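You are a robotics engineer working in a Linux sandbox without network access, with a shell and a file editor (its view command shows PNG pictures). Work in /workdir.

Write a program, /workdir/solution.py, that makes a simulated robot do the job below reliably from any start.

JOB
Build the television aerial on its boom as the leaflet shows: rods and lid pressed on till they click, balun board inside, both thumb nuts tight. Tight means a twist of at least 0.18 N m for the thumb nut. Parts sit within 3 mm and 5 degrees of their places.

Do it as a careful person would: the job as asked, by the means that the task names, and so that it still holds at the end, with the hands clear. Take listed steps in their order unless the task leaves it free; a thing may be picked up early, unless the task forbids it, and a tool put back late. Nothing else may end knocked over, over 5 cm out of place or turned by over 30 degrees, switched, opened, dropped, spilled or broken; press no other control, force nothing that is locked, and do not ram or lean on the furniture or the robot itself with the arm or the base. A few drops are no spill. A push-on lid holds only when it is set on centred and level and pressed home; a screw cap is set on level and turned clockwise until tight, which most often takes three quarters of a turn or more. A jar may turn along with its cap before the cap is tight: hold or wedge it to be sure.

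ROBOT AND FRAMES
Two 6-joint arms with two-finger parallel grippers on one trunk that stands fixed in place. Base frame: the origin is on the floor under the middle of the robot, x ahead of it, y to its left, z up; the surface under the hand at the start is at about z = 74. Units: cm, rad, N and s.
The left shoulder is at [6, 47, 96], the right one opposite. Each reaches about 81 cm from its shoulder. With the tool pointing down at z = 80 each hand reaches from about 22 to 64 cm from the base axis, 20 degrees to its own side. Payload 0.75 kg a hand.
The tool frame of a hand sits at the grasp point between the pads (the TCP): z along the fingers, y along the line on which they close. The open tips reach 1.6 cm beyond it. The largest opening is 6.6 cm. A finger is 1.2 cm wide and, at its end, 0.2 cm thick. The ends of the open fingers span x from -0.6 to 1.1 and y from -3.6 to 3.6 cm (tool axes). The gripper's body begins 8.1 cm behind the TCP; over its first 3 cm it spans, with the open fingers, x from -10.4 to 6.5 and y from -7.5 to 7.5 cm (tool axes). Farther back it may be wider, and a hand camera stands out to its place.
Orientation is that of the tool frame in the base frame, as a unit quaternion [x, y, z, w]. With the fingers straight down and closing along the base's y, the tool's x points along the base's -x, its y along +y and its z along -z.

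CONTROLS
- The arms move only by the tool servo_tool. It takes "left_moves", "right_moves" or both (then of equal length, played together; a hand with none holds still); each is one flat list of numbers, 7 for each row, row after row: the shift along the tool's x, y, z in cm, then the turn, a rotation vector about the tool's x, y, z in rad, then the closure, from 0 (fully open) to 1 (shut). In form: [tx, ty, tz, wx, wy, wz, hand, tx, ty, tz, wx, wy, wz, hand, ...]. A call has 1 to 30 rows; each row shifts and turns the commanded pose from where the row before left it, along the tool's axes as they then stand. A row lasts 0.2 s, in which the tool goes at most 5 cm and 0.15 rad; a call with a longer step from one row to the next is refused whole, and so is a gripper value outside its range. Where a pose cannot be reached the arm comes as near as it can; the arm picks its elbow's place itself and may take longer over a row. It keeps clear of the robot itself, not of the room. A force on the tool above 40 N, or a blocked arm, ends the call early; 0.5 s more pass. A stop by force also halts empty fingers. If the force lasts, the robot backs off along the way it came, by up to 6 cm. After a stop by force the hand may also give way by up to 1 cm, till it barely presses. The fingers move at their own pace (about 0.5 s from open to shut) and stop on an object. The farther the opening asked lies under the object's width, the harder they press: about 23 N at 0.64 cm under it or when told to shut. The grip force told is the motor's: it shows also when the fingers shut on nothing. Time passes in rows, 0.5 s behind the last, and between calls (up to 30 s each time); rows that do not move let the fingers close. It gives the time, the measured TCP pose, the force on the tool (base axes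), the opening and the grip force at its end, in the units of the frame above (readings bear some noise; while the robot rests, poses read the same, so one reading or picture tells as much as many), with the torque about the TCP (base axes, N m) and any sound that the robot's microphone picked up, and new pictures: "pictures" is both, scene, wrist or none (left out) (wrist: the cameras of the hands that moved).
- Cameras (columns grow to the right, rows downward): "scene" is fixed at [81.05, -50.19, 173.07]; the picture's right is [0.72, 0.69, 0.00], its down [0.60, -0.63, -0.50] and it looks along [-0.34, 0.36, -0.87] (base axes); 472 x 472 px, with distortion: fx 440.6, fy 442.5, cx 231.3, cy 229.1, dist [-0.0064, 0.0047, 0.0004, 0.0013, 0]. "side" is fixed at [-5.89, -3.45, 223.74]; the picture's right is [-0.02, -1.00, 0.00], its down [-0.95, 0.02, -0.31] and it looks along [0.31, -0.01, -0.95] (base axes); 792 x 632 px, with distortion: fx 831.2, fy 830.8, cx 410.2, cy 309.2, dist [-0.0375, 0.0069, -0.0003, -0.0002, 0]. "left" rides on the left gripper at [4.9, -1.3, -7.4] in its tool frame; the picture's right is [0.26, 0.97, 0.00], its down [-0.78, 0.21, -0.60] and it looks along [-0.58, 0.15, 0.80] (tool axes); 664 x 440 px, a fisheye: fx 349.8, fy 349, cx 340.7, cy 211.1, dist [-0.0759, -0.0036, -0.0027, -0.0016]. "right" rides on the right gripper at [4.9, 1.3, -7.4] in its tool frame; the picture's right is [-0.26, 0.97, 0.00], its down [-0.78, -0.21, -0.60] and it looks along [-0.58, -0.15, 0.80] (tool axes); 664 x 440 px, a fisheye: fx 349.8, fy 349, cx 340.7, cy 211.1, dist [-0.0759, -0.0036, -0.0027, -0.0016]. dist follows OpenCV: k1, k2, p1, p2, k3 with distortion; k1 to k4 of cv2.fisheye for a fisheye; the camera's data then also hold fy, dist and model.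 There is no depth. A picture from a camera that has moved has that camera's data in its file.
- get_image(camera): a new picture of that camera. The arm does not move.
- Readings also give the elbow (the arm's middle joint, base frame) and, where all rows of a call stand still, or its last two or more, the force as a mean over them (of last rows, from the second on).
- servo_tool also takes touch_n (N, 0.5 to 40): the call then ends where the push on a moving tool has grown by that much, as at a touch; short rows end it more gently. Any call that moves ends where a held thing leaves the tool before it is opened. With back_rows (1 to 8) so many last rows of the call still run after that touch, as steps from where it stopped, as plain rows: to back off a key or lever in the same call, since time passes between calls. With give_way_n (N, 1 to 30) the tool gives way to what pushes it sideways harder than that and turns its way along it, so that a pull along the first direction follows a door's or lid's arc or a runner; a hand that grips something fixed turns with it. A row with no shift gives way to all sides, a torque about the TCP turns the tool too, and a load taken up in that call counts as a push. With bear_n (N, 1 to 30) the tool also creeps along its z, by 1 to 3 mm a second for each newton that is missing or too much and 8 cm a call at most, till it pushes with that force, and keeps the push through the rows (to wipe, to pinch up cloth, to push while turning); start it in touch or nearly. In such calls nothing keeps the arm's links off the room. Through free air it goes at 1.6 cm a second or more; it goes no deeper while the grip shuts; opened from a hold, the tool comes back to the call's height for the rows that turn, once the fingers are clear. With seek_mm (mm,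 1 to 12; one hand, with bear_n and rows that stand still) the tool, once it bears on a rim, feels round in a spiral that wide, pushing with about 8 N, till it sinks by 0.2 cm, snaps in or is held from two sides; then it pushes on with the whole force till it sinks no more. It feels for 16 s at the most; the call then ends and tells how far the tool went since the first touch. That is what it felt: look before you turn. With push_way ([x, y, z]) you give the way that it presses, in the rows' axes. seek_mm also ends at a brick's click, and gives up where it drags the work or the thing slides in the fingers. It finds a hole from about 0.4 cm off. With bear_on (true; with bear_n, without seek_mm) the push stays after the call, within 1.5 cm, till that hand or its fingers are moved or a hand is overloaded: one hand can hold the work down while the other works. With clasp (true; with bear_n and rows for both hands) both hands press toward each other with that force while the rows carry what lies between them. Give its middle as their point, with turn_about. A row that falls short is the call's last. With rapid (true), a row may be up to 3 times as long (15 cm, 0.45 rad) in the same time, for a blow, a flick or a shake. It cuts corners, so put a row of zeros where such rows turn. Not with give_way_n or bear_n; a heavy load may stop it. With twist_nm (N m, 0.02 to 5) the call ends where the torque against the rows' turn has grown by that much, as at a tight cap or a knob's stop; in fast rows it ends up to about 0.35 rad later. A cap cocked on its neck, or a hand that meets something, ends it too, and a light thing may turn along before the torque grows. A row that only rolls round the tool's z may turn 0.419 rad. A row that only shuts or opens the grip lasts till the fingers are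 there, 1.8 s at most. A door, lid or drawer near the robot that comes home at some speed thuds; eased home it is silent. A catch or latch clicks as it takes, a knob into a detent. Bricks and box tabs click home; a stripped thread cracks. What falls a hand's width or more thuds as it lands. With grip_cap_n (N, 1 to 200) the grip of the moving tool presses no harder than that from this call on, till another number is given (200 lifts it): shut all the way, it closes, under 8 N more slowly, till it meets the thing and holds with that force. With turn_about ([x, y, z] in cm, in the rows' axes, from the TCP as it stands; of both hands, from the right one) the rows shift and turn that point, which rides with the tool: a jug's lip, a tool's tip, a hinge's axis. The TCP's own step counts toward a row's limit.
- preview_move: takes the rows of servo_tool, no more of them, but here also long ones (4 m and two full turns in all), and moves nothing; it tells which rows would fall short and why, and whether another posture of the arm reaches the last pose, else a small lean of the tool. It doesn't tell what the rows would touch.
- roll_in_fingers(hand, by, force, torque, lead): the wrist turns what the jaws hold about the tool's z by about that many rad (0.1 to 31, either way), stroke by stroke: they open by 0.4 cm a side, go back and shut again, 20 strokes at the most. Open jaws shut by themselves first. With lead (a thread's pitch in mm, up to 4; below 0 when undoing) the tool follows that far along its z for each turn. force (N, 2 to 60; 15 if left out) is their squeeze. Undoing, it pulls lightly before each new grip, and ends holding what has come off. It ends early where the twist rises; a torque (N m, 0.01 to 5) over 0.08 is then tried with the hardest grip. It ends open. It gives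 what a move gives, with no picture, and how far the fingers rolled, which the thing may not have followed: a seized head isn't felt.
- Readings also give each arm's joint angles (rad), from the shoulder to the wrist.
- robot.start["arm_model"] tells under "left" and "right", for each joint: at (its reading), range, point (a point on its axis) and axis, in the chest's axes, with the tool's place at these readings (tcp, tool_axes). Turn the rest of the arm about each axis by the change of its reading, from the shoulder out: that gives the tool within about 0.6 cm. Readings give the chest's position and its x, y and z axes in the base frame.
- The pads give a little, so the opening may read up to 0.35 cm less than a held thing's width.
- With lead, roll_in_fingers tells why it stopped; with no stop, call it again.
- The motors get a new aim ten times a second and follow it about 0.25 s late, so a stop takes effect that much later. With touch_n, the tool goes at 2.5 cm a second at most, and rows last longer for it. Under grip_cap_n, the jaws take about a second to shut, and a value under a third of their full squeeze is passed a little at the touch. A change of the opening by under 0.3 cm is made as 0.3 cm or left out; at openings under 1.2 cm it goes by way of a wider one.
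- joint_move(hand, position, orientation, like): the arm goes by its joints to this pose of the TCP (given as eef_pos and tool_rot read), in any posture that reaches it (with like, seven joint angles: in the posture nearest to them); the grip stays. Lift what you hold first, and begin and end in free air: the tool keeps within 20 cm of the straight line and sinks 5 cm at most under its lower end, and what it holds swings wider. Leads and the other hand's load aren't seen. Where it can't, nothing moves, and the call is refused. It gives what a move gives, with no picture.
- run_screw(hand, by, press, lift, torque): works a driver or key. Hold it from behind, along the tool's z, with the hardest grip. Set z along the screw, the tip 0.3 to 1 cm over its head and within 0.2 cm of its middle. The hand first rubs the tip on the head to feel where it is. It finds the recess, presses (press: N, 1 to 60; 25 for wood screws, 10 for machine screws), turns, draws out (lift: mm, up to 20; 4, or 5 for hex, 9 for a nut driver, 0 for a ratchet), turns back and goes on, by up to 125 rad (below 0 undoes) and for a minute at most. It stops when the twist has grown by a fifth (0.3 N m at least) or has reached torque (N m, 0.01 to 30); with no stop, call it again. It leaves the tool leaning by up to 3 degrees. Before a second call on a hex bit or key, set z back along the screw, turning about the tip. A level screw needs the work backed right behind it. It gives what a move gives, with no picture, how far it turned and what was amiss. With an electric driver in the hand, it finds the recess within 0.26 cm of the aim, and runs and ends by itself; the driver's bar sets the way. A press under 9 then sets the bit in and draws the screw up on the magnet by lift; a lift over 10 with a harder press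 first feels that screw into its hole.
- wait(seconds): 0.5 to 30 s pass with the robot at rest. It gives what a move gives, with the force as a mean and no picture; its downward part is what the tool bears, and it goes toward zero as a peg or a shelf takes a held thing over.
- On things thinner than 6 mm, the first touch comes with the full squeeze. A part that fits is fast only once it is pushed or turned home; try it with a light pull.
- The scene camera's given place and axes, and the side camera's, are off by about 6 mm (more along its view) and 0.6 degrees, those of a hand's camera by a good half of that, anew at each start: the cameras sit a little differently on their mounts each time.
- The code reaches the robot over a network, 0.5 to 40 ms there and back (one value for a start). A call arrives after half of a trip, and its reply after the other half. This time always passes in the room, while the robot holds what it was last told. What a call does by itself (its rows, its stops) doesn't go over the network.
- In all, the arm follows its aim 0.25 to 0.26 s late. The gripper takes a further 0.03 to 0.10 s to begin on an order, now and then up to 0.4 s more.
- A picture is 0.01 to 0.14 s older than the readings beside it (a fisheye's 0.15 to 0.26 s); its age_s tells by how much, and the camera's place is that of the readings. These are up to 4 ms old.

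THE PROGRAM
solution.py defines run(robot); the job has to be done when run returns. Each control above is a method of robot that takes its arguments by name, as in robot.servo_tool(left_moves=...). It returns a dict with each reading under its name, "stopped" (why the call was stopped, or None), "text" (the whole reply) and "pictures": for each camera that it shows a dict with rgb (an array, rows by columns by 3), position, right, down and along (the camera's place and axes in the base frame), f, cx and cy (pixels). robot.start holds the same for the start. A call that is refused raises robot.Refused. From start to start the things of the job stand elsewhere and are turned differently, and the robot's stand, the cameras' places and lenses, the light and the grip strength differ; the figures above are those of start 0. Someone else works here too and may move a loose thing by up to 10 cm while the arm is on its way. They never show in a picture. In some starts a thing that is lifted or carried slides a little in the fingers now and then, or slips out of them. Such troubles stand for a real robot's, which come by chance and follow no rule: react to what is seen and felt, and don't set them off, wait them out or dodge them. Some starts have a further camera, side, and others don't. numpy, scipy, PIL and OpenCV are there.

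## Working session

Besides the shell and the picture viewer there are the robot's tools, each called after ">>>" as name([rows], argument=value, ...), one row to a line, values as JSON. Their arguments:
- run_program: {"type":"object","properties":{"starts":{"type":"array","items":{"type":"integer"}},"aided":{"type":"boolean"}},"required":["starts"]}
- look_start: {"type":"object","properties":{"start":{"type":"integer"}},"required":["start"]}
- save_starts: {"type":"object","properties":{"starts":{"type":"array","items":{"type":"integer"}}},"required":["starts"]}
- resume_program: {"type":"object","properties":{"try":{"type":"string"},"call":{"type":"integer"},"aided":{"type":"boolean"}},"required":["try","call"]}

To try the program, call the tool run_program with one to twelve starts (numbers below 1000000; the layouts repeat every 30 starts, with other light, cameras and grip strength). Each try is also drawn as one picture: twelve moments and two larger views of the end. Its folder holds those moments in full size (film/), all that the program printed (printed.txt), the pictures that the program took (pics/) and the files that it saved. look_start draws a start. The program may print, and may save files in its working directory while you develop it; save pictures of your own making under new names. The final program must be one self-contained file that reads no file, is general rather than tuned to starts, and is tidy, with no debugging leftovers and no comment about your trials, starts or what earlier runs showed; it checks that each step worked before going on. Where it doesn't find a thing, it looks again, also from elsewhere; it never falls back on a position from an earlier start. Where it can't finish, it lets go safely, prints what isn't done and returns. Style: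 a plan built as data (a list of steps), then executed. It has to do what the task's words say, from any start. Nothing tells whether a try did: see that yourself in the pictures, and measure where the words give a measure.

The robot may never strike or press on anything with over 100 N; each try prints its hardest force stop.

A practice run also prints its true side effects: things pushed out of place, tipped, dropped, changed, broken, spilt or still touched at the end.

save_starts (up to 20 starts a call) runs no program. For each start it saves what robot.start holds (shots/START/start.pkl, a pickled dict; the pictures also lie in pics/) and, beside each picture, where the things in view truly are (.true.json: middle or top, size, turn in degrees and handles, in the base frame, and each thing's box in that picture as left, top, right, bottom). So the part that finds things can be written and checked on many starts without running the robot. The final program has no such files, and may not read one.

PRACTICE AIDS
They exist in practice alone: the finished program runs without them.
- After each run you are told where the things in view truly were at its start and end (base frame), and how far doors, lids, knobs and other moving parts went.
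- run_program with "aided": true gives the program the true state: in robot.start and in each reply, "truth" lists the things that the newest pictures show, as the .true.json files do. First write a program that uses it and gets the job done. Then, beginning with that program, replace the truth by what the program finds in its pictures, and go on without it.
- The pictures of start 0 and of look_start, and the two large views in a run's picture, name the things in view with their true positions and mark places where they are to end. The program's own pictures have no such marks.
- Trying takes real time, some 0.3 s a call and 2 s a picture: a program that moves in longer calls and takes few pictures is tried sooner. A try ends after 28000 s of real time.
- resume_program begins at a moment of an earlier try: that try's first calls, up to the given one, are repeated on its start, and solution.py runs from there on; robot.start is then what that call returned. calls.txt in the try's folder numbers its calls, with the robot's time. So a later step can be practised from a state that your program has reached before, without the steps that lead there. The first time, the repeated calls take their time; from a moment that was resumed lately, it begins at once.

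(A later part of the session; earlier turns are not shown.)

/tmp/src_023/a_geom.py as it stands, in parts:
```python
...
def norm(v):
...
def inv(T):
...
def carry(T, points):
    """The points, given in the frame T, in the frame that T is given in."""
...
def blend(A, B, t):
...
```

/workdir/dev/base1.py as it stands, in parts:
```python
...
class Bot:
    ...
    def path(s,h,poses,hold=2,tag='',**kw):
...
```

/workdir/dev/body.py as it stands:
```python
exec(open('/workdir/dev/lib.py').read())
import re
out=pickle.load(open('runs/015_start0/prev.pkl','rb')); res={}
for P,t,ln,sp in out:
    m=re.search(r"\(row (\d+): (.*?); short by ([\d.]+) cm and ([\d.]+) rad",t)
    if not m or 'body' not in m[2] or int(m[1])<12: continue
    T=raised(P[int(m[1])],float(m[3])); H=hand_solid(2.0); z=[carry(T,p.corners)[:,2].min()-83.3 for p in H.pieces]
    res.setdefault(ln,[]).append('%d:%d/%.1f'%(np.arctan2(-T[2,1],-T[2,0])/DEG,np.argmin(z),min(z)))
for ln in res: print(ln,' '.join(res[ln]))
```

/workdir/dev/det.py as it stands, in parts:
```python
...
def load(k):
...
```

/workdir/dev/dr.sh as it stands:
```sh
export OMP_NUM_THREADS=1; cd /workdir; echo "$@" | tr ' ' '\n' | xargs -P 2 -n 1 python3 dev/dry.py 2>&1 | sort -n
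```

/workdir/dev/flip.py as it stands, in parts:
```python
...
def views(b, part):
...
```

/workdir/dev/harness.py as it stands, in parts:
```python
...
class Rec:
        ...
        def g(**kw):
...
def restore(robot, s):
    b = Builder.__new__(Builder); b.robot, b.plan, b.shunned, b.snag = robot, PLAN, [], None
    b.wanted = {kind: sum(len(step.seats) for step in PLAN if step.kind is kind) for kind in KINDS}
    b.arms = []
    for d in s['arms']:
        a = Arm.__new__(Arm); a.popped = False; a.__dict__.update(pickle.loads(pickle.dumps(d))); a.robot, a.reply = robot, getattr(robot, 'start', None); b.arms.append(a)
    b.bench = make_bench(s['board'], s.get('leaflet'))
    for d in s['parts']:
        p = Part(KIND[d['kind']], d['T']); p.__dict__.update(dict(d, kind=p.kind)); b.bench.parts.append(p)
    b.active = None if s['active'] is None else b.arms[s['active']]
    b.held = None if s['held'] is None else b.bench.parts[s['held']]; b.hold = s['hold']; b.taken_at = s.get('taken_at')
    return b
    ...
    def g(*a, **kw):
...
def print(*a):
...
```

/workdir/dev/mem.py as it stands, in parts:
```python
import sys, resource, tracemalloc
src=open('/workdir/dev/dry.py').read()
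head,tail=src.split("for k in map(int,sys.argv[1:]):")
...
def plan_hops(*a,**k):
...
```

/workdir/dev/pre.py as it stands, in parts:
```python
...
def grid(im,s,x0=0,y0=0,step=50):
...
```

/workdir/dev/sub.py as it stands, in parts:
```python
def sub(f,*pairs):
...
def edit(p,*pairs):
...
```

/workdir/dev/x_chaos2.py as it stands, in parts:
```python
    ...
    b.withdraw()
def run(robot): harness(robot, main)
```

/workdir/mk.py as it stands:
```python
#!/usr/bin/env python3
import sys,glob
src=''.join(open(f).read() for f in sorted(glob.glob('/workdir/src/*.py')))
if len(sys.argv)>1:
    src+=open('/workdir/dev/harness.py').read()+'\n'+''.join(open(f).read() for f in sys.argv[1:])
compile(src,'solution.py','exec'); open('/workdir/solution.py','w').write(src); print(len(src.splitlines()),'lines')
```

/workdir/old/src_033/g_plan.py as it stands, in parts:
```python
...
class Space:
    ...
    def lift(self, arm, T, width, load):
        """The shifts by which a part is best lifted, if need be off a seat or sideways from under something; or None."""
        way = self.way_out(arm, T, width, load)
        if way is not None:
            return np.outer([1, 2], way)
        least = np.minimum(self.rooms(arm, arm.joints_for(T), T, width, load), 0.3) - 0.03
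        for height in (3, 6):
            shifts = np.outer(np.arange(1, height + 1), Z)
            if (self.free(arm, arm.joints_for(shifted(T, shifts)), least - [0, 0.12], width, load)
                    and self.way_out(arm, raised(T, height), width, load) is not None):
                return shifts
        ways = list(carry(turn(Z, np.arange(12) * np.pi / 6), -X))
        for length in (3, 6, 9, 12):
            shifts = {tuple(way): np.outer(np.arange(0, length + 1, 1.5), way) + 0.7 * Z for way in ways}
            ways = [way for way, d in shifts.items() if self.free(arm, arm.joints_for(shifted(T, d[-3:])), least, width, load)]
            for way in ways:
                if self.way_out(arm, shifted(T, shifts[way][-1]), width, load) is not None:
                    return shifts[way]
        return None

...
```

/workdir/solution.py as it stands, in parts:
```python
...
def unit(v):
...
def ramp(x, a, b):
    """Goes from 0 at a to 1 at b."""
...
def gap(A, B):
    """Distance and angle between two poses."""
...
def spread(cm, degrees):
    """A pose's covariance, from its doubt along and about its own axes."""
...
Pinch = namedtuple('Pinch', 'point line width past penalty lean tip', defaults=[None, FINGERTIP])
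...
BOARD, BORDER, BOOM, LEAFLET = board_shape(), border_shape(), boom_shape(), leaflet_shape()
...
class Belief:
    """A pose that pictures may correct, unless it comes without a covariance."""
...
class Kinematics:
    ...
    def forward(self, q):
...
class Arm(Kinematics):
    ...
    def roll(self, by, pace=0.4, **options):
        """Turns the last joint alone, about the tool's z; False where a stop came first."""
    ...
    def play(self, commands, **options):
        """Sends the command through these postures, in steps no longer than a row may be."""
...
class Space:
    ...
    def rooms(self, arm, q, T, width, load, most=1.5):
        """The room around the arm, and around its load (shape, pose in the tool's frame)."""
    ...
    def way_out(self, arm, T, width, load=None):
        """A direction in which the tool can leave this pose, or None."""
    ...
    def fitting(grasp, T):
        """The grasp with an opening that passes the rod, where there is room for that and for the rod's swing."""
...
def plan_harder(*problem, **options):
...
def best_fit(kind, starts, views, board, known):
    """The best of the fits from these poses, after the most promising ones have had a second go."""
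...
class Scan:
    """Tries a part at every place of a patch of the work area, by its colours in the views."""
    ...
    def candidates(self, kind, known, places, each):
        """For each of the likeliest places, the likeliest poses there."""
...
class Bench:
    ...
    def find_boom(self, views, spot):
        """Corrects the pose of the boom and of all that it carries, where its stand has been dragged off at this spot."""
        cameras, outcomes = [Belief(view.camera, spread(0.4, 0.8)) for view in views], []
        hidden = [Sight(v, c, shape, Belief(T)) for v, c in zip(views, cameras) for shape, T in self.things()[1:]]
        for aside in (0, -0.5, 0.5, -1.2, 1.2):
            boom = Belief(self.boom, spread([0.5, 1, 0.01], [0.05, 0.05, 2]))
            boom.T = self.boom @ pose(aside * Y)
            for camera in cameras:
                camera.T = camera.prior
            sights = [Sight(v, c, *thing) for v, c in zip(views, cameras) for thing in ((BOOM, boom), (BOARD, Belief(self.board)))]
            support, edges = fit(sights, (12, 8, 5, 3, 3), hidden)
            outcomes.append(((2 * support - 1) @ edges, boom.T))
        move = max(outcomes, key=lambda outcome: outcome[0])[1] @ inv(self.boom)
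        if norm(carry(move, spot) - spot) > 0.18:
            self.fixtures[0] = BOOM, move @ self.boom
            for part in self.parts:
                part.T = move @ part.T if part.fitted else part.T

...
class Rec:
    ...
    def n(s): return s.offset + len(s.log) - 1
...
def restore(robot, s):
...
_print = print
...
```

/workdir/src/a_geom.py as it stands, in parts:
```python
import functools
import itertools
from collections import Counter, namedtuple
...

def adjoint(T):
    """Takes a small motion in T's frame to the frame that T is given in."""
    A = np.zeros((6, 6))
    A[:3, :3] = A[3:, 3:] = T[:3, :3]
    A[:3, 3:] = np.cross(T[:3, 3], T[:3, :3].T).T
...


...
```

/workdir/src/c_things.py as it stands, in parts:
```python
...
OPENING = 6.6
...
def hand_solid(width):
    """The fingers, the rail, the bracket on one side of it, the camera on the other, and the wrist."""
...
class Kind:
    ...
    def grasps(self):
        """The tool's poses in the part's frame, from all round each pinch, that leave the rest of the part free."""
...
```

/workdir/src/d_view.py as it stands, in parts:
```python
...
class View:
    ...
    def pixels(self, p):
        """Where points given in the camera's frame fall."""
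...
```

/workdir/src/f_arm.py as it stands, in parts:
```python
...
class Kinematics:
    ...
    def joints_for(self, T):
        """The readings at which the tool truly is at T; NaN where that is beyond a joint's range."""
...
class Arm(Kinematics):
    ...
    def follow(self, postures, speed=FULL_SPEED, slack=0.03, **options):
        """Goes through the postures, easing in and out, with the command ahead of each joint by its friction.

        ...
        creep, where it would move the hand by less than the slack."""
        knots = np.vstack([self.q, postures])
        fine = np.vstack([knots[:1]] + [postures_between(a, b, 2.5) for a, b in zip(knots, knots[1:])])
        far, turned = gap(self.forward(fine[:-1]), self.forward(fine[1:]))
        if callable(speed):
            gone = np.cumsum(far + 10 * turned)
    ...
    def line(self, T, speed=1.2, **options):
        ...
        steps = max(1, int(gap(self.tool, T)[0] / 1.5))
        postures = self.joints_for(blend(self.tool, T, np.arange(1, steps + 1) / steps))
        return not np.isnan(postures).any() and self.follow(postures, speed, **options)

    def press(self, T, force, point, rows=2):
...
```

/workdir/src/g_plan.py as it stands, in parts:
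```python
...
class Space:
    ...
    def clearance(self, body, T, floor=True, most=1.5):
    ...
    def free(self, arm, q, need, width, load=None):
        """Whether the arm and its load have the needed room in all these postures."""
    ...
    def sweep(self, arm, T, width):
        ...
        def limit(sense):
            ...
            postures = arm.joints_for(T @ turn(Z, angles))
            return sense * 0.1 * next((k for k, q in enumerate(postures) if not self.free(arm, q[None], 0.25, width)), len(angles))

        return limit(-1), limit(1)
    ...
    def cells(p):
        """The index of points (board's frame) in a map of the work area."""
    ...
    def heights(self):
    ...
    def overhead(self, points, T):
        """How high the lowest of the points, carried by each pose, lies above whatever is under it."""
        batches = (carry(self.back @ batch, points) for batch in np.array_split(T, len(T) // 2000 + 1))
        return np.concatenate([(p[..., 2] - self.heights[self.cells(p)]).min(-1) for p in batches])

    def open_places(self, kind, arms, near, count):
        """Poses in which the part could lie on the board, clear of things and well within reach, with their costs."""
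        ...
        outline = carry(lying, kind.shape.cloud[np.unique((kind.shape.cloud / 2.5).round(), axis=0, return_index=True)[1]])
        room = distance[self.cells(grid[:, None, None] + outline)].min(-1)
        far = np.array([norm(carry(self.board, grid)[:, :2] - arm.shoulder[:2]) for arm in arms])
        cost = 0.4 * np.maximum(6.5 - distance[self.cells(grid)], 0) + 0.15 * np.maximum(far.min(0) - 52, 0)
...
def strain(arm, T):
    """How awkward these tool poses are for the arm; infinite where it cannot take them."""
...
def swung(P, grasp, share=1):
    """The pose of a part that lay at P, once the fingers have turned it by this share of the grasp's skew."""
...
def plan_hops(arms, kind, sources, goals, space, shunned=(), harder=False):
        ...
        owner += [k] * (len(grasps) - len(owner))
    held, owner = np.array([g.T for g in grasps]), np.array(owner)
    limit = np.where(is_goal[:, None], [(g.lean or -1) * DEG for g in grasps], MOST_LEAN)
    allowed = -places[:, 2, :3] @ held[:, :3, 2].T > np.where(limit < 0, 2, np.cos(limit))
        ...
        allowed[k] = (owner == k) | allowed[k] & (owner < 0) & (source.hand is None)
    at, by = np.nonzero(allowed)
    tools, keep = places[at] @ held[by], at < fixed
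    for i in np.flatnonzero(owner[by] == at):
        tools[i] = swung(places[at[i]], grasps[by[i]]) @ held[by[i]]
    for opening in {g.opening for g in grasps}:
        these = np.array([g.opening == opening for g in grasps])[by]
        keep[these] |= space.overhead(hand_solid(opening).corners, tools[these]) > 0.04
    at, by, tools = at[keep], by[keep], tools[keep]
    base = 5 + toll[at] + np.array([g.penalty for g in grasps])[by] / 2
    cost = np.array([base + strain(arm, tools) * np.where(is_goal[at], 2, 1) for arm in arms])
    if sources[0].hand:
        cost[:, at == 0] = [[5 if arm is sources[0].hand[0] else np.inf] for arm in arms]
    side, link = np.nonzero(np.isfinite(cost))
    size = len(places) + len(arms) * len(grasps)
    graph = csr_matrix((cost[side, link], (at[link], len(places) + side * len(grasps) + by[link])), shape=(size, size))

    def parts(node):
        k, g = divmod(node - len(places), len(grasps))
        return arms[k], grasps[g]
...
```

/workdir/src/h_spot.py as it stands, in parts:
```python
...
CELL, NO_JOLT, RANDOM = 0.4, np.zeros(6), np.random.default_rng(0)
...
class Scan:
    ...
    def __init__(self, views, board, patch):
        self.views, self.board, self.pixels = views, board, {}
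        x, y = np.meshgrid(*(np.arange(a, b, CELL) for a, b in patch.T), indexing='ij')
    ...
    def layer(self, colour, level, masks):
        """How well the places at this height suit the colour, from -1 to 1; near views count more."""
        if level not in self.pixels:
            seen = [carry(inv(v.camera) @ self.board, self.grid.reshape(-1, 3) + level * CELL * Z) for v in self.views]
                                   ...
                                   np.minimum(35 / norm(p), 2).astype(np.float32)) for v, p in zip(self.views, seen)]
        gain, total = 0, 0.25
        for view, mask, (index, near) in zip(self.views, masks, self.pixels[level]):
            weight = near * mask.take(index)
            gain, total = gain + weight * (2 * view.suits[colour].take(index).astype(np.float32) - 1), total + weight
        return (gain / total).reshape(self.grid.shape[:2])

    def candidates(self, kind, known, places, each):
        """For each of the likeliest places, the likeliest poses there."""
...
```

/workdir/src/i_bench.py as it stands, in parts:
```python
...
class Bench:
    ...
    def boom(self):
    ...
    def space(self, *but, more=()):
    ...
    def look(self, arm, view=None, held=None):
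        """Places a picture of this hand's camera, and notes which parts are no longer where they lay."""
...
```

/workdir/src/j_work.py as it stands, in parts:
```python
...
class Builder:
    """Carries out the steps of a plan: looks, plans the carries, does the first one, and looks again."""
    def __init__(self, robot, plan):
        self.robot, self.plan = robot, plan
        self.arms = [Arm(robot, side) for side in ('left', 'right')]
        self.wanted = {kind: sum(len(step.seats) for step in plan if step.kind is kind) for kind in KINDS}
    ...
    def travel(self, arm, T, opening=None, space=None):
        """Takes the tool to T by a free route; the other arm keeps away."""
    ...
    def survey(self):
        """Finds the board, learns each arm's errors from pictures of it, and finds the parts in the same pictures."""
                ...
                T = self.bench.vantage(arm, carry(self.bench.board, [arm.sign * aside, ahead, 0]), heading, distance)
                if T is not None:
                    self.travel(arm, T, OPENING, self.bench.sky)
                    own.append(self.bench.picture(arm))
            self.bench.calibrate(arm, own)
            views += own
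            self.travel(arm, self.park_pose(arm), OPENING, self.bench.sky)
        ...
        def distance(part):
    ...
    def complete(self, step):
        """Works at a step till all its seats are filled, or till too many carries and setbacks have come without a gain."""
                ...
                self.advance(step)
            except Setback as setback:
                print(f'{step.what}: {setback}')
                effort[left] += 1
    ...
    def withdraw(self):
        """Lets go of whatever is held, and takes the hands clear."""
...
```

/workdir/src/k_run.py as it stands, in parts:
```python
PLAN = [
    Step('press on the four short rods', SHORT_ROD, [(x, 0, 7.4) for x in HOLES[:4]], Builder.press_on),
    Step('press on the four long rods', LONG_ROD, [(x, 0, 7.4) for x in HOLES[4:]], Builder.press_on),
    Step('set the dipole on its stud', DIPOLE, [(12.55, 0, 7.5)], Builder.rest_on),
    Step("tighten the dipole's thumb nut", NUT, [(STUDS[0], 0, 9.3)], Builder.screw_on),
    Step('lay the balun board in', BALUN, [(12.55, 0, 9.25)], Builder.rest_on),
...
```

```bash
cd /workdir && cat > /tmp/e6.py <<'EOF'
import sys; sys.path.append('/workdir/dev')
from sub import edit
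edit('a',
('''import functools
''','''"""Builds the television aerial on its boom.

The fixed camera finds the job board. Pictures from the hands' cameras, matched against models of the board, the boom and
the parts, tell where the parts lie, how they are held and where the soft arms truly are. Each part is carried to its seat,
by way of the board where it needs another hold, and is fastened and checked there. The steps are listed in PLAN at the end.
"""
import contextlib
import functools
'''),
('''def adjoint(T):''','''def in_batches(function, items, size):
    """Applies a function to a long stack bit by bit, to spare memory."""
    return np.concatenate([function(batch) for batch in np.array_split(items, len(items) // size + 1)])


def adjoint(T):'''))
edit('f',
('''        knots = np.vstack([self.q, postures])
''','''        knots = np.vstack([self.q, postures])
        if np.isnan(knots).any():
            return False
'''),
('''        postures = self.joints_for(blend(self.tool, T, np.arange(1, steps + 1) / steps))
        return not np.isnan(postures).any() and self.follow(postures, speed, **options)
''','''        return self.follow(self.joints_for(blend(self.tool, T, np.arange(1, steps + 1) / steps)), speed, **options)
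'''))
edit('g',
('''            return sense * 0.1 * next((k for k, q in enumerate(postures) if not self.free(arm, q[None], 0.25, width)), len(angles))
''','''            steps = next((k for k, q in enumerate(postures) if not self.free(arm, q[None], 0.25, width)), len(angles))
            return sense * (0.1 * steps - 0.03)
'''),
(('''        batches = (carry(self.back @ batch''','''    def open_places'''),
'''        p = carry(self.back @ T, points)
        return (p[..., 2] - self.heights[self.cells(p)]).min(-1)

'''),
('''        room = distance[self.cells(grid[:, None, None] + outline)].min(-1)
''','''        room = in_batches(lambda spots: distance[self.cells(spots[:, None, None] + outline)].min(-1), grid, 50)
'''),
(('''    at, by = np.nonzero(allowed)
''','''    if sources[0].hand:'''),
'''    at, by = np.nonzero(allowed)

    def efforts(links):
        """For each of these holds at a place, its strain for each arm; infinite where the hand would meet something."""
        place, hold = at[links], by[links]
        tools, keep = places[place] @ held[hold], place < fixed
        for i in np.flatnonzero(owner[hold] == place):
            tools[i] = swung(places[place[i]], grasps[hold[i]]) @ held[hold[i]]
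        for opening in set(openings[hold]):
            these = openings[hold] == opening
            keep[these] |= space.overhead(hand_solid(opening).corners, tools[these]) > 0.04
        strains = np.full((len(links), len(arms)), np.inf)
        strains[keep] = np.column_stack([strain(arm, tools[keep]) for arm in arms])
        return strains

    base = 5 + toll[at] + np.array([g.penalty for g in grasps])[by] / 2
    cost = base + in_batches(efforts, np.arange(len(at)), 3000).T * np.where(is_goal[at], 2, 1)
'''),
('''    held, owner = np.array([g.T for g in grasps]), np.array(owner)
''','''    held, openings, owner = np.array([g.T for g in grasps]), np.array([g.opening for g in grasps]), np.array(owner)
'''))
edit('h',
('''self.views, self.board, self.pixels = views, board, {}''','''self.views, self.board = views, board'''),
(('''        if level not in self.pixels:''','''        return (gain / total)'''),
'''        gain, total = 0, 0.25
        for view, mask in zip(self.views, masks):
            p = carry(inv(view.camera) @ self.board, self.grid + level * CELL * Z)
            index = view.index(view.pixels(p))
            weight = np.minimum(35 / norm(p), 2).astype(np.float32) * mask[index]
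            gain, total = gain + weight * (2 * view.suits[colour][index].astype(np.float32) - 1), total + weight
'''),
('''        return (gain / total).reshape(self.grid.shape[:2])''','''        return gain / total'''))
edit('j',
('''        self.robot, self.plan = robot, plan
''','''        self.robot, self.plan, self.troubles = robot, plan, (Setback, ValueError, robot.Refused)
'''),
('''            if T is not None:
                self.travel(arm, T, OPENING, bench.sky if bench.sky.clearance(hand_solid(OPENING), arm.tool) > 1 else None)
                views.append(bench.look(arm))
''','''            if T is not None:
                with contextlib.suppress(Setback):
                    self.travel(arm, T, OPENING, bench.sky if bench.sky.clearance(hand_solid(OPENING), arm.tool) > 1 else None)
                    views.append(bench.look(arm))
'''),
('''            except Setback as setback:
                print(f'{step.what}: {setback}')''','''            except self.troubles as setback:
                print(f'{step.what}: {setback}')'''),
('''            except Setback as setback:
                print(f'withdrawing: {setback}')''','''            except self.troubles as setback:
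                print(f'withdrawing: {setback}')'''))
edit('k',
(('''def run(robot):''',None),
'''def run(robot):
    builder, left = Builder(robot, PLAN), list(PLAN)
    try:
        builder.survey()
        while left and builder.complete(left[0]):
            left.pop(0)
    except builder.troubles as setback:
        print(f'looking over the bench: {setback}')
    builder.withdraw()
    if left:
        print('Not done:', '; '.join(step.what for step in left))
'''))
EOF
python3 /tmp/e6.py; sed -i "s/b.shunned, b.snag = robot, PLAN, \[\], None/b.shunned, b.snag, b.troubles = robot, PLAN, [], None, (Setback,)/" dev/harness.py; export OMP_NUM_THREADS=1; python3 dev/mem.py 034_start1007
```

```text
imports      now 82 peak 82 MB  t 0
log          now 88 peak 88 MB  t 0
loaded       now 103 peak 104 MB  t 1
__init__     now 123 peak 141 MB  t 2
calibrate    now 214 peak 257 MB  t 7
calibrate    now 278 peak 320 MB  t 12
parts        now 260 peak 325 MB  t 21
parts        now 268 peak 325 MB  t 27
parts        now 270 peak 325 MB  t 31
parts        now 270 peak 325 MB  t 34
parts        now 270 peak 325 MB  t 36
parts        now 274 peak 325 MB  t 39
parts        now 274 peak 325 MB  t 44
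take_stock   now 274 peak 325 MB  t 44
survey       now 274 peak 325 MB  t 44
[[ 47.48  49.03  31.68  34.16  36.71  38.41  30.5   38.01  26.26  27.17  58.35  58.33  55.01  51.76]
 [-36.24  32.62  29.12  40.59 -19.92 -47.25 -26.07  -7.49 -45.95  12.88  16.59  -1.45 -23.39 -48.1 ]
 [ 74.84  74.89  74.85  74.71  76.05  76.12  75.71  75.76  75.8   75.88  74.76  74.79  75.71  76.46]]
plans        now 284 peak 325 MB  t 93
harder       now 290 peak 325 MB  t 101
```

```bash
cd /workdir && export OMP_NUM_THREADS=1 && ./mk.py && python3 - <<'EOF'
import ast,re,collections
s=open('/workdir/solution.py').read(); t=ast.parse(s)
names=collections.Counter(re.findall(r'[A-Za-z_]\w*',s))
defs=[n.name for n in ast.walk(t) if isinstance(n,(ast.FunctionDef,ast.ClassDef))]+[n.id for n in ast.walk(t) if isinstance(n,ast.Name) and isinstance(n.ctx,ast.Store)]+[n.attr for n in ast.walk(t) if isinstance(n,ast.Attribute) and isinstance(n.ctx,ast.Store)]+[a.arg for n in ast.walk(t) if isinstance(n,ast.arguments) for a in n.args]+[(a.asname or a.name) for n in ast.walk(t) if isinstance(n,(ast.Import,ast.ImportFrom)) for a in n.names]
print('once:',sorted({d for d in defs if names[d]<2}))
for f in ast.walk(t):
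    if isinstance(f,ast.FunctionDef):
        st={n.id for n in ast.walk(f) if isinstance(n,ast.Name) and isinstance(n.ctx,ast.Store)}|{a.arg for a in f.args.args}; ld={n.id for n in ast.walk(f) if isinstance(n,ast.Name) and isinstance(n.ctx,ast.Load)}
        if st-ld-{'_','self'}: print(f.name,st-ld-{'_','self'})
print(max(map(len,s.splitlines())), sum(len(l)>130 for l in s.splitlines()), re.findall(r'\n{4,}',s))
exec(open('/workdir/dev/lib.py').read())
b=restore(None,pickle.load(open('/workdir/runs/033_start148/states.pkl','rb'))[242]); _print(strain(b.arms[0],np.zeros((0,4,4))), in_batches(lambda l:np.zeros((len(l),2)),np.arange(0),30).shape)
EOF
grep -n "^ *#" solution.py | cut -c1-150; timeout 500 sh dev/dr.sh 12 14 2>&1 | cut -c1-300
```

```text
2384 lines
once: ['run']
140 9 ['\n\n\n\n', '\n\n\n\n']
[] (0, 2)
19:# ------------------------------------------------------------------ geometry
20:# Units are cm, rad and N. A pose is a 4 x 4 matrix; most helpers also take stacks of them.
125:# -------------------------------------------------------------------- shapes
251:# -------------------------------------------------------------------- things
252:# Each part is drawn as it stands on the boom: x along the boom, z up, its lowest point at z = 0.
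363:# A pinch: the point between the fingers, their closing line, the width there, how far the tips reach past the point,
364:# a penalty, the most lean at which the part may be fitted from this hold (None: only carried), and the tips' middle.
365:# A grasp: the tool's pose in the part's frame; where the fingers come askew, they turn the part by skew as they shut.
464:# ------------------------------------------------------------------ pictures
617:# ------------------------------------------------- fitting shapes to pictures
739:# ---------------------------------------------------------------------- arms
745:# An arm's errors: its stand (shift, turn), its joints' zeros, their give under load, its camera's seat,
746:# and a rest at the tool that only holds near the present posture.
750:# A joint rests off its command by its sag (rad for each N m) and by friction against the way that it came (rad, and
751:# more for each N m); a joint that has been moved scatters about that place.
1008:# ------------------------------------------------------- free room and routes
1013:# Where a carry may begin or end: the part's pose, the space around it, and the (arm, grasp) that holds it already.
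1355:# -------------------------------------------------------------- finding things
1634:# ------------------------------------------------------- what is on the bench
1637:# Views for the first survey: the spot looked at (toward the arm's own side, away from the robot), heading, distance.
1860:# ------------------------------------------------------------------- the work
1883:    # Moving
1912:    # Finding the parts
1983:    # Taking and setting down
2083:    # Fitting
2242:    # Steps
12 sim 970 cpu 128 32 lL22 tR45 sL54 sL00* sL45 sL00* sR36 sL00* sL00 sL54 sL00* lR11* lL54 lL00* lL00m lL54 lL11* lR11m lR54 lR33* dL22 dR00* tR00* bL11 bR00* lL00 lR00* rR00* tR00* tR45 tR54 tR00* []
14 sim 1051 cpu 114 36 lL36m lL33m sL54 sL00* sR45 sL11* sR00 sL54 sL00* sR00 sR45 sL00* lL00* lL45 lR11* lR00 lR45 lL11* lR00 lR54 lR33* dL22 dR00* tR00 tL45 tL11 tR00* bL11 bR00* lL00 lR00* rR00* tR00* tR45 tR54 tR00* []
```

```bash
cd /workdir && awk 'length>128 {print FILENAME": "$0}' src/*.py
```

```text
src/b_shape.py:         ends = np.vstack([p.corners[np.roll(h.simplices, k, 1)[:, :2]] for p, h in zip(self.pieces, self.hulls) for k in range(3)])
src/c_things.py:     side = (-2.1, -3.8), (1.95, -3.75), (2.5, -4.3), (2.85, -5.0), (2.85, -5.8), (2.2, -6.6), (2.0, -8.2), (-2.9, -8.2), (-2.9, -6)
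src/c_things.py:         """Where a part that seems to lie at T may lie instead: on any of its rests, square to T and on the same line of sight."""
src/c_things.py:               Pinch((0, 0, 0.1), X, 3.5, 0.5, 2), Pinch((0, 0, 0.1), Y, 4.3, 0.5, 2), Pinch((0, 0, 1.1), Z, 2.2, 0.2, MAKESHIFT)])
src/c_things.py:                  [Pinch((0, 0, 9.9), X, 1.8, 0.7, 0, 22), Pinch((0, 0, 8.35), Y, 2.6, 0.3, 2), Pinch((0, 0, 4.7), Y, 2.6, 0.3, 2)]
src/c_things.py:                  + [Pinch((0, y, z), Z, width, 0.45, 2 + abs(y) / 3) for y in (-7, -3, 3, 7) for z, width in ((1.8, 3.5), (8.35, 3.2))])
src/d_view.py:                 black=(ramp(v, 0.5, 0.3) * np.maximum(ramp(s, 0.4, 0.25), ramp(v, 0.12, 0.06)), 0.6 * dull * ramp(v, 0.78, 0.62)),
src/f_arm.py:         poses = self.forward(np.vstack([knots[:1]] + [np.linspace(a, b, n + 1)[1:] for a, b, n in zip(knots, knots[1:], parts)]))
src/f_arm.py:         return not np.isnan(command).any() and self.play(np.vstack([np.linspace(self.command, command, rows + 1)[1:], command, command]))
src/g_plan.py:         return [unit(way) for way in (Z + 0.15 * home, Z - 2 * T[:3, 2], Z + home, Z + 0.3 * X, Z - X, 0.4 * Z - X, 0.4 * Z + X)]
src/g_plan.py:         way, least = self.way_out(arm, T, width, load), np.minimum(self.rooms(arm, arm.joints_for(T), T, width, load), 0.3) - 0.03
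src/g_plan.py:             """Ways out of a posture, by the height that they reach: straight ones, and at a second try ones that bend upward."""
src/g_plan.py:         found += itertools.islice(filter(None, (fitting(grasps[i], tools[i]) for i in cost.argsort()[:np.isfinite(cost).sum()])), most)
src/h_spot.py:     """The pose of the leaflet behind the board, as a leaning sheet that is whiter than its surroundings, and how well it fits."""
src/h_spot.py:         return max((f for f in finds if f.support > 0.67 and f.fill > 0.4 and f.edges > 15 * kind.shape.radius), key=evidence, default=None)
src/h_spot.py:         finds = [best_fit(kind, group, self.views, self.board, known) for group in self.candidates(kind, known, number + spare, 8)]
src/i_bench.py:         return next((T for T in tools[np.isfinite(strain(arm, tools))] if self.sky.clearance(hand_solid(OPENING), T) > 1.4), None)
src/i_bench.py:             sights = [Sight(v, c, *thing) for v, c in zip(views, cameras) for thing in ((BOOM, boom), (BOARD, Belief(self.board)))]
src/i_bench.py:         group = next(Scan([view], self.board, carry(inv(self.board), middle)[:2] + [[-2], [2]]).candidates(kind, known, 1, 8), [])
src/j_work.py:             chain = plan_hops(self.arms, part.kind, [source], goals, space) or plan_harder(self.arms, part.kind, [source], [], space)
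src/j_work.py:         for part in sorted((p for p in self.bench.parts if p.fitted and p.kind in clipped), key=lambda p: gap(p.T, arm.tool)[0]):
```

```bash
cd /workdir && cat > /tmp/e7.py <<'EOF'
import sys; sys.path.append('/workdir/dev')
from sub import edit
edit('b',('''np.roll(h.simplices, k, 1)[:, :2]] for p, h in''','''np.roll(h.simplices, k, 1)[:, :2]]
                          for p, h in'''))
edit('c',
('''    side = (-2.1, -3.8), (1.95, -3.75), (2.5, -4.3), (2.85, -5.0), (2.85, -5.8), (2.2, -6.6), (2.0, -8.2), (-2.9, -8.2), (-2.9, -6)
''','''    side = [(-2.1, -3.8), (1.95, -3.75), (2.5, -4.3), (2.85, -5.0), (2.85, -5.8),
            (2.2, -6.6), (2.0, -8.2), (-2.9, -8.2), (-2.9, -6)]
'''),
('''Where a part that seems to lie at T may lie instead: on any of its rests, square to T and on the same line of sight.''','''Where a part that seems to lie at T may lie instead: on any rest, square to T and on the same line of sight.'''),
('''Y, 4.3, 0.5, 2), Pinch((0, 0, 1.1), Z''','''Y, 4.3, 0.5, 2),
              Pinch((0, 0, 1.1), Z'''),
('''X, 1.8, 0.7, 0, 22), Pinch((0, 0, 8.35), Y, 2.6, 0.3, 2), Pinch((0, 0, 4.7), Y, 2.6, 0.3, 2)]''','''X, 1.8, 0.7, 0, 22)] + [Pinch((0, 0, z), Y, 2.6, 0.3, 2) for z in (8.35, 4.7)]'''),
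('''2 + abs(y) / 3) for y in (-7''','''2 + abs(y) / 3)
                    for y in (-7'''))
edit('d',('''ramp(v, 0.12, 0.06)), 0.6 * dull''','''ramp(v, 0.12, 0.06)),
                       0.6 * dull'''))
edit('f',
('''        poses = self.forward(np.vstack([knots[:1]] + [np.linspace(a, b, n + 1)[1:] for a, b, n in zip(knots, knots[1:], parts)]))
''','''        legs = [np.linspace(a, b, n + 1)[1:] for a, b, n in zip(knots, knots[1:], parts)]
        poses = self.forward(np.vstack([knots[:1]] + legs))
'''),
('''        return not np.isnan(command).any() and self.play(np.vstack([np.linspace(self.command, command, rows + 1)[1:], command, command]))
''','''        commands = np.vstack([np.linspace(self.command, command, rows + 1)[1:], command, command])
        return not np.isnan(command).any() and self.play(commands)
'''))
edit('g',
('''        return [unit(way) for way in (Z + 0.15 * home, Z - 2 * T[:3, 2], Z + home, Z + 0.3 * X, Z - X, 0.4 * Z - X, 0.4 * Z + X)]
''','''        return unit([Z + 0.15 * home, Z - 2 * T[:3, 2], Z + home, Z + 0.3 * X, Z - X, 0.4 * Z - X, 0.4 * Z + X])
'''),
('''        way, least = self.way_out(arm, T, width, load), np.minimum(self.rooms(arm, arm.joints_for(T), T, width, load), 0.3) - 0.03
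''','''        way = self.way_out(arm, T, width, load)
        least = np.minimum(self.rooms(arm, arm.joints_for(T), T, width, load), 0.3) - 0.03
'''),
('''straight ones, and at a second try ones that bend upward.''','''straight, and at a second try also bent upward.'''),
('''        found += itertools.islice(filter(None, (fitting(grasps[i], tools[i]) for i in cost.argsort()[:np.isfinite(cost).sum()])), most)
''','''        fits = (fitting(grasps[i], tools[i]) for i in cost.argsort()[:np.isfinite(cost).sum()])
        found += itertools.islice(filter(None, fits), most)
'''))
edit('h',
('''The pose of the leaflet behind the board, as a leaning sheet that is whiter than its surroundings, and how well it fits.''','''The leaflet's pose behind the board, as a leaning sheet whiter than its surroundings, and how well it fits.'''),
('''        return max((f for f in finds if f.support > 0.67 and f.fill > 0.4 and f.edges > 15 * kind.shape.radius), key=evidence, default=None)
''','''        finds = [find for find in finds if find.support > 0.67 and find.fill > 0.4 and find.edges > 15 * kind.shape.radius]
        return max(finds, key=evidence, default=None)
'''),
('''        finds = [best_fit(kind, group, self.views, self.board, known) for group in self.candidates(kind, known, number + spare, 8)]
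''','''        groups = self.candidates(kind, known, number + spare, 8)
        finds = [best_fit(kind, group, self.views, self.board, known) for group in groups]
'''))
edit('i',
('''        return next((T for T in tools[np.isfinite(strain(arm, tools))] if self.sky.clearance(hand_solid(OPENING), T) > 1.4), None)
''','''        tools = tools[np.isfinite(strain(arm, tools))]
        return next((T for T in tools if self.sky.clearance(hand_solid(OPENING), T) > 1.4), None)
'''),
('''        cameras, outcomes = [Belief(view.camera, spread(0.4, 0.8)) for view in views], []
''','''        cameras, board, outcomes = [Belief(view.camera, spread(0.4, 0.8)) for view in views], Belief(self.board), []
'''),
('''(BOARD, Belief(self.board)))]''','''(BOARD, board))]'''),
('''        group = next(Scan([view], self.board, carry(inv(self.board), middle)[:2] + [[-2], [2]]).candidates(kind, known, 1, 8), [])
''','''        scan = Scan([view], self.board, carry(inv(self.board), middle)[:2] + [[-2], [2]])
        group = next(scan.candidates(kind, known, 1, 8), [])
'''))
edit('j',
('''            chain = plan_hops(self.arms, part.kind, [source], goals, space) or plan_harder(self.arms, part.kind, [source], [], space)
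''','''            chain = plan_hops(self.arms, part.kind, [source], goals, space)
            chain = chain or plan_harder(self.arms, part.kind, [source], [], space)
'''),
('''        for part in sorted((p for p in self.bench.parts if p.fitted and p.kind in clipped), key=lambda p: gap(p.T, arm.tool)[0]):
''','''        parts = [part for part in self.bench.parts if part.fitted and part.kind in clipped]
        for part in sorted(parts, key=lambda part: gap(part.T, arm.tool)[0]):
'''))
EOF
python3 /tmp/e7.py && python3 - <<'EOF'
s=open('/workdir/mk.py').read()
s=s.replace("if len(sys.argv)>1:","import re\nsrc=re.sub(r'\\n+(# -----)',r'\\n\\n\\n\\1',src); src=re.sub(r'\\n{4,}','\\n\\n\\n',src)\nif len(sys.argv)>1:",1)
open('/workdir/mk.py','w').write(s)
EOF
./mk.py; export OMP_NUM_THREADS=1; (timeout 400 sh dev/dr.sh 15 2>&1 | cut -c1-300) & python3 dev/mem.py 034_start1007 | tail -7; wait; sed -n 1,24p solution.py; rm -rf old/src_035; cp -r src old/src_035; cp solution.py old/final_035.py
```

```text
2400 lines
take_stock   now 291 peak 324 MB  t 44
survey       now 291 peak 324 MB  t 44
[[ 47.48  49.03  31.68  34.16  36.71  38.41  30.5   38.01  26.26  27.17  58.35  58.33  55.01  51.76]
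 [-36.24  32.62  29.12  40.59 -19.92 -47.25 -26.07  -7.49 -45.95  12.88  16.59  -1.45 -23.39 -48.1 ]
 [ 74.84  74.89  74.85  74.71  76.05  76.12  75.71  75.76  75.8   75.88  74.76  74.79  75.71  76.46]]
plans        now 301 peak 324 MB  t 95
harder       now 301 peak 324 MB  t 104
15 sim 1042 cpu 144 39 sL00 lL33m BRINK5/1 tL00 sR11 sL00* sL45 sL00* sR54 sL00* sL54 sL45 sL00* lR11* lR11 lR54 lL00* lL22m lR54 lR33* lR00 lR54 lR00 BRINK6/2 lR45 lL11* dL22 dR00* BRINK6/2 tL36 BRINK5/3 tR00* bL11 bR00* lL11 lR00* rR00* tR54 tR00* []
"""Builds the television aerial on its boom.

The fixed camera finds the job board. Pictures from the hands' cameras, matched against models of the board, the boom and
the parts, tell where the parts lie, how they are held and where the soft arms truly are. Each part is carried to its seat,
by way of the board where it needs another hold, and is fastened and checked there. The steps are listed in PLAN at the end.
"""
import contextlib
import functools
import itertools
from collections import Counter, namedtuple

import cv2
import numpy as np
from scipy.sparse import csr_matrix
from scipy.sparse.csgraph import dijkstra
from scipy.spatial import ConvexHull
from scipy.spatial.transform import Rotation


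# ------------------------------------------------------------------ geometry
# Units are cm, rad and N. A pose is a 4 x 4 matrix; most helpers also take stacks of them.

X, Y, Z = np.eye(3)
DEG = np.pi / 180
```

```bash
cd /workdir && ls -la solution.py old/final_035.py && cmp solution.py old/final_035.py && wc -l solution.py && free -m && ls runs | tail -15
```

```text
-rw-r--r-- 1 agent agent 125495 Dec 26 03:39 old/final_035.py
-rw-r--r-- 1 agent agent 125495 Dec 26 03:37 solution.py
2400 solution.py
               total        used        free      shared  buff/cache   available
Mem:            3984         363        3439          13         412        3621
Swap:              0           0           0
029_start89
030_start112
030_start114
030_start117
030_start118
030_start119
031_start117
032_start125
032_start128
032_start133
032_start139
033_start141
033_start148
034_start1007
034_start1009
```

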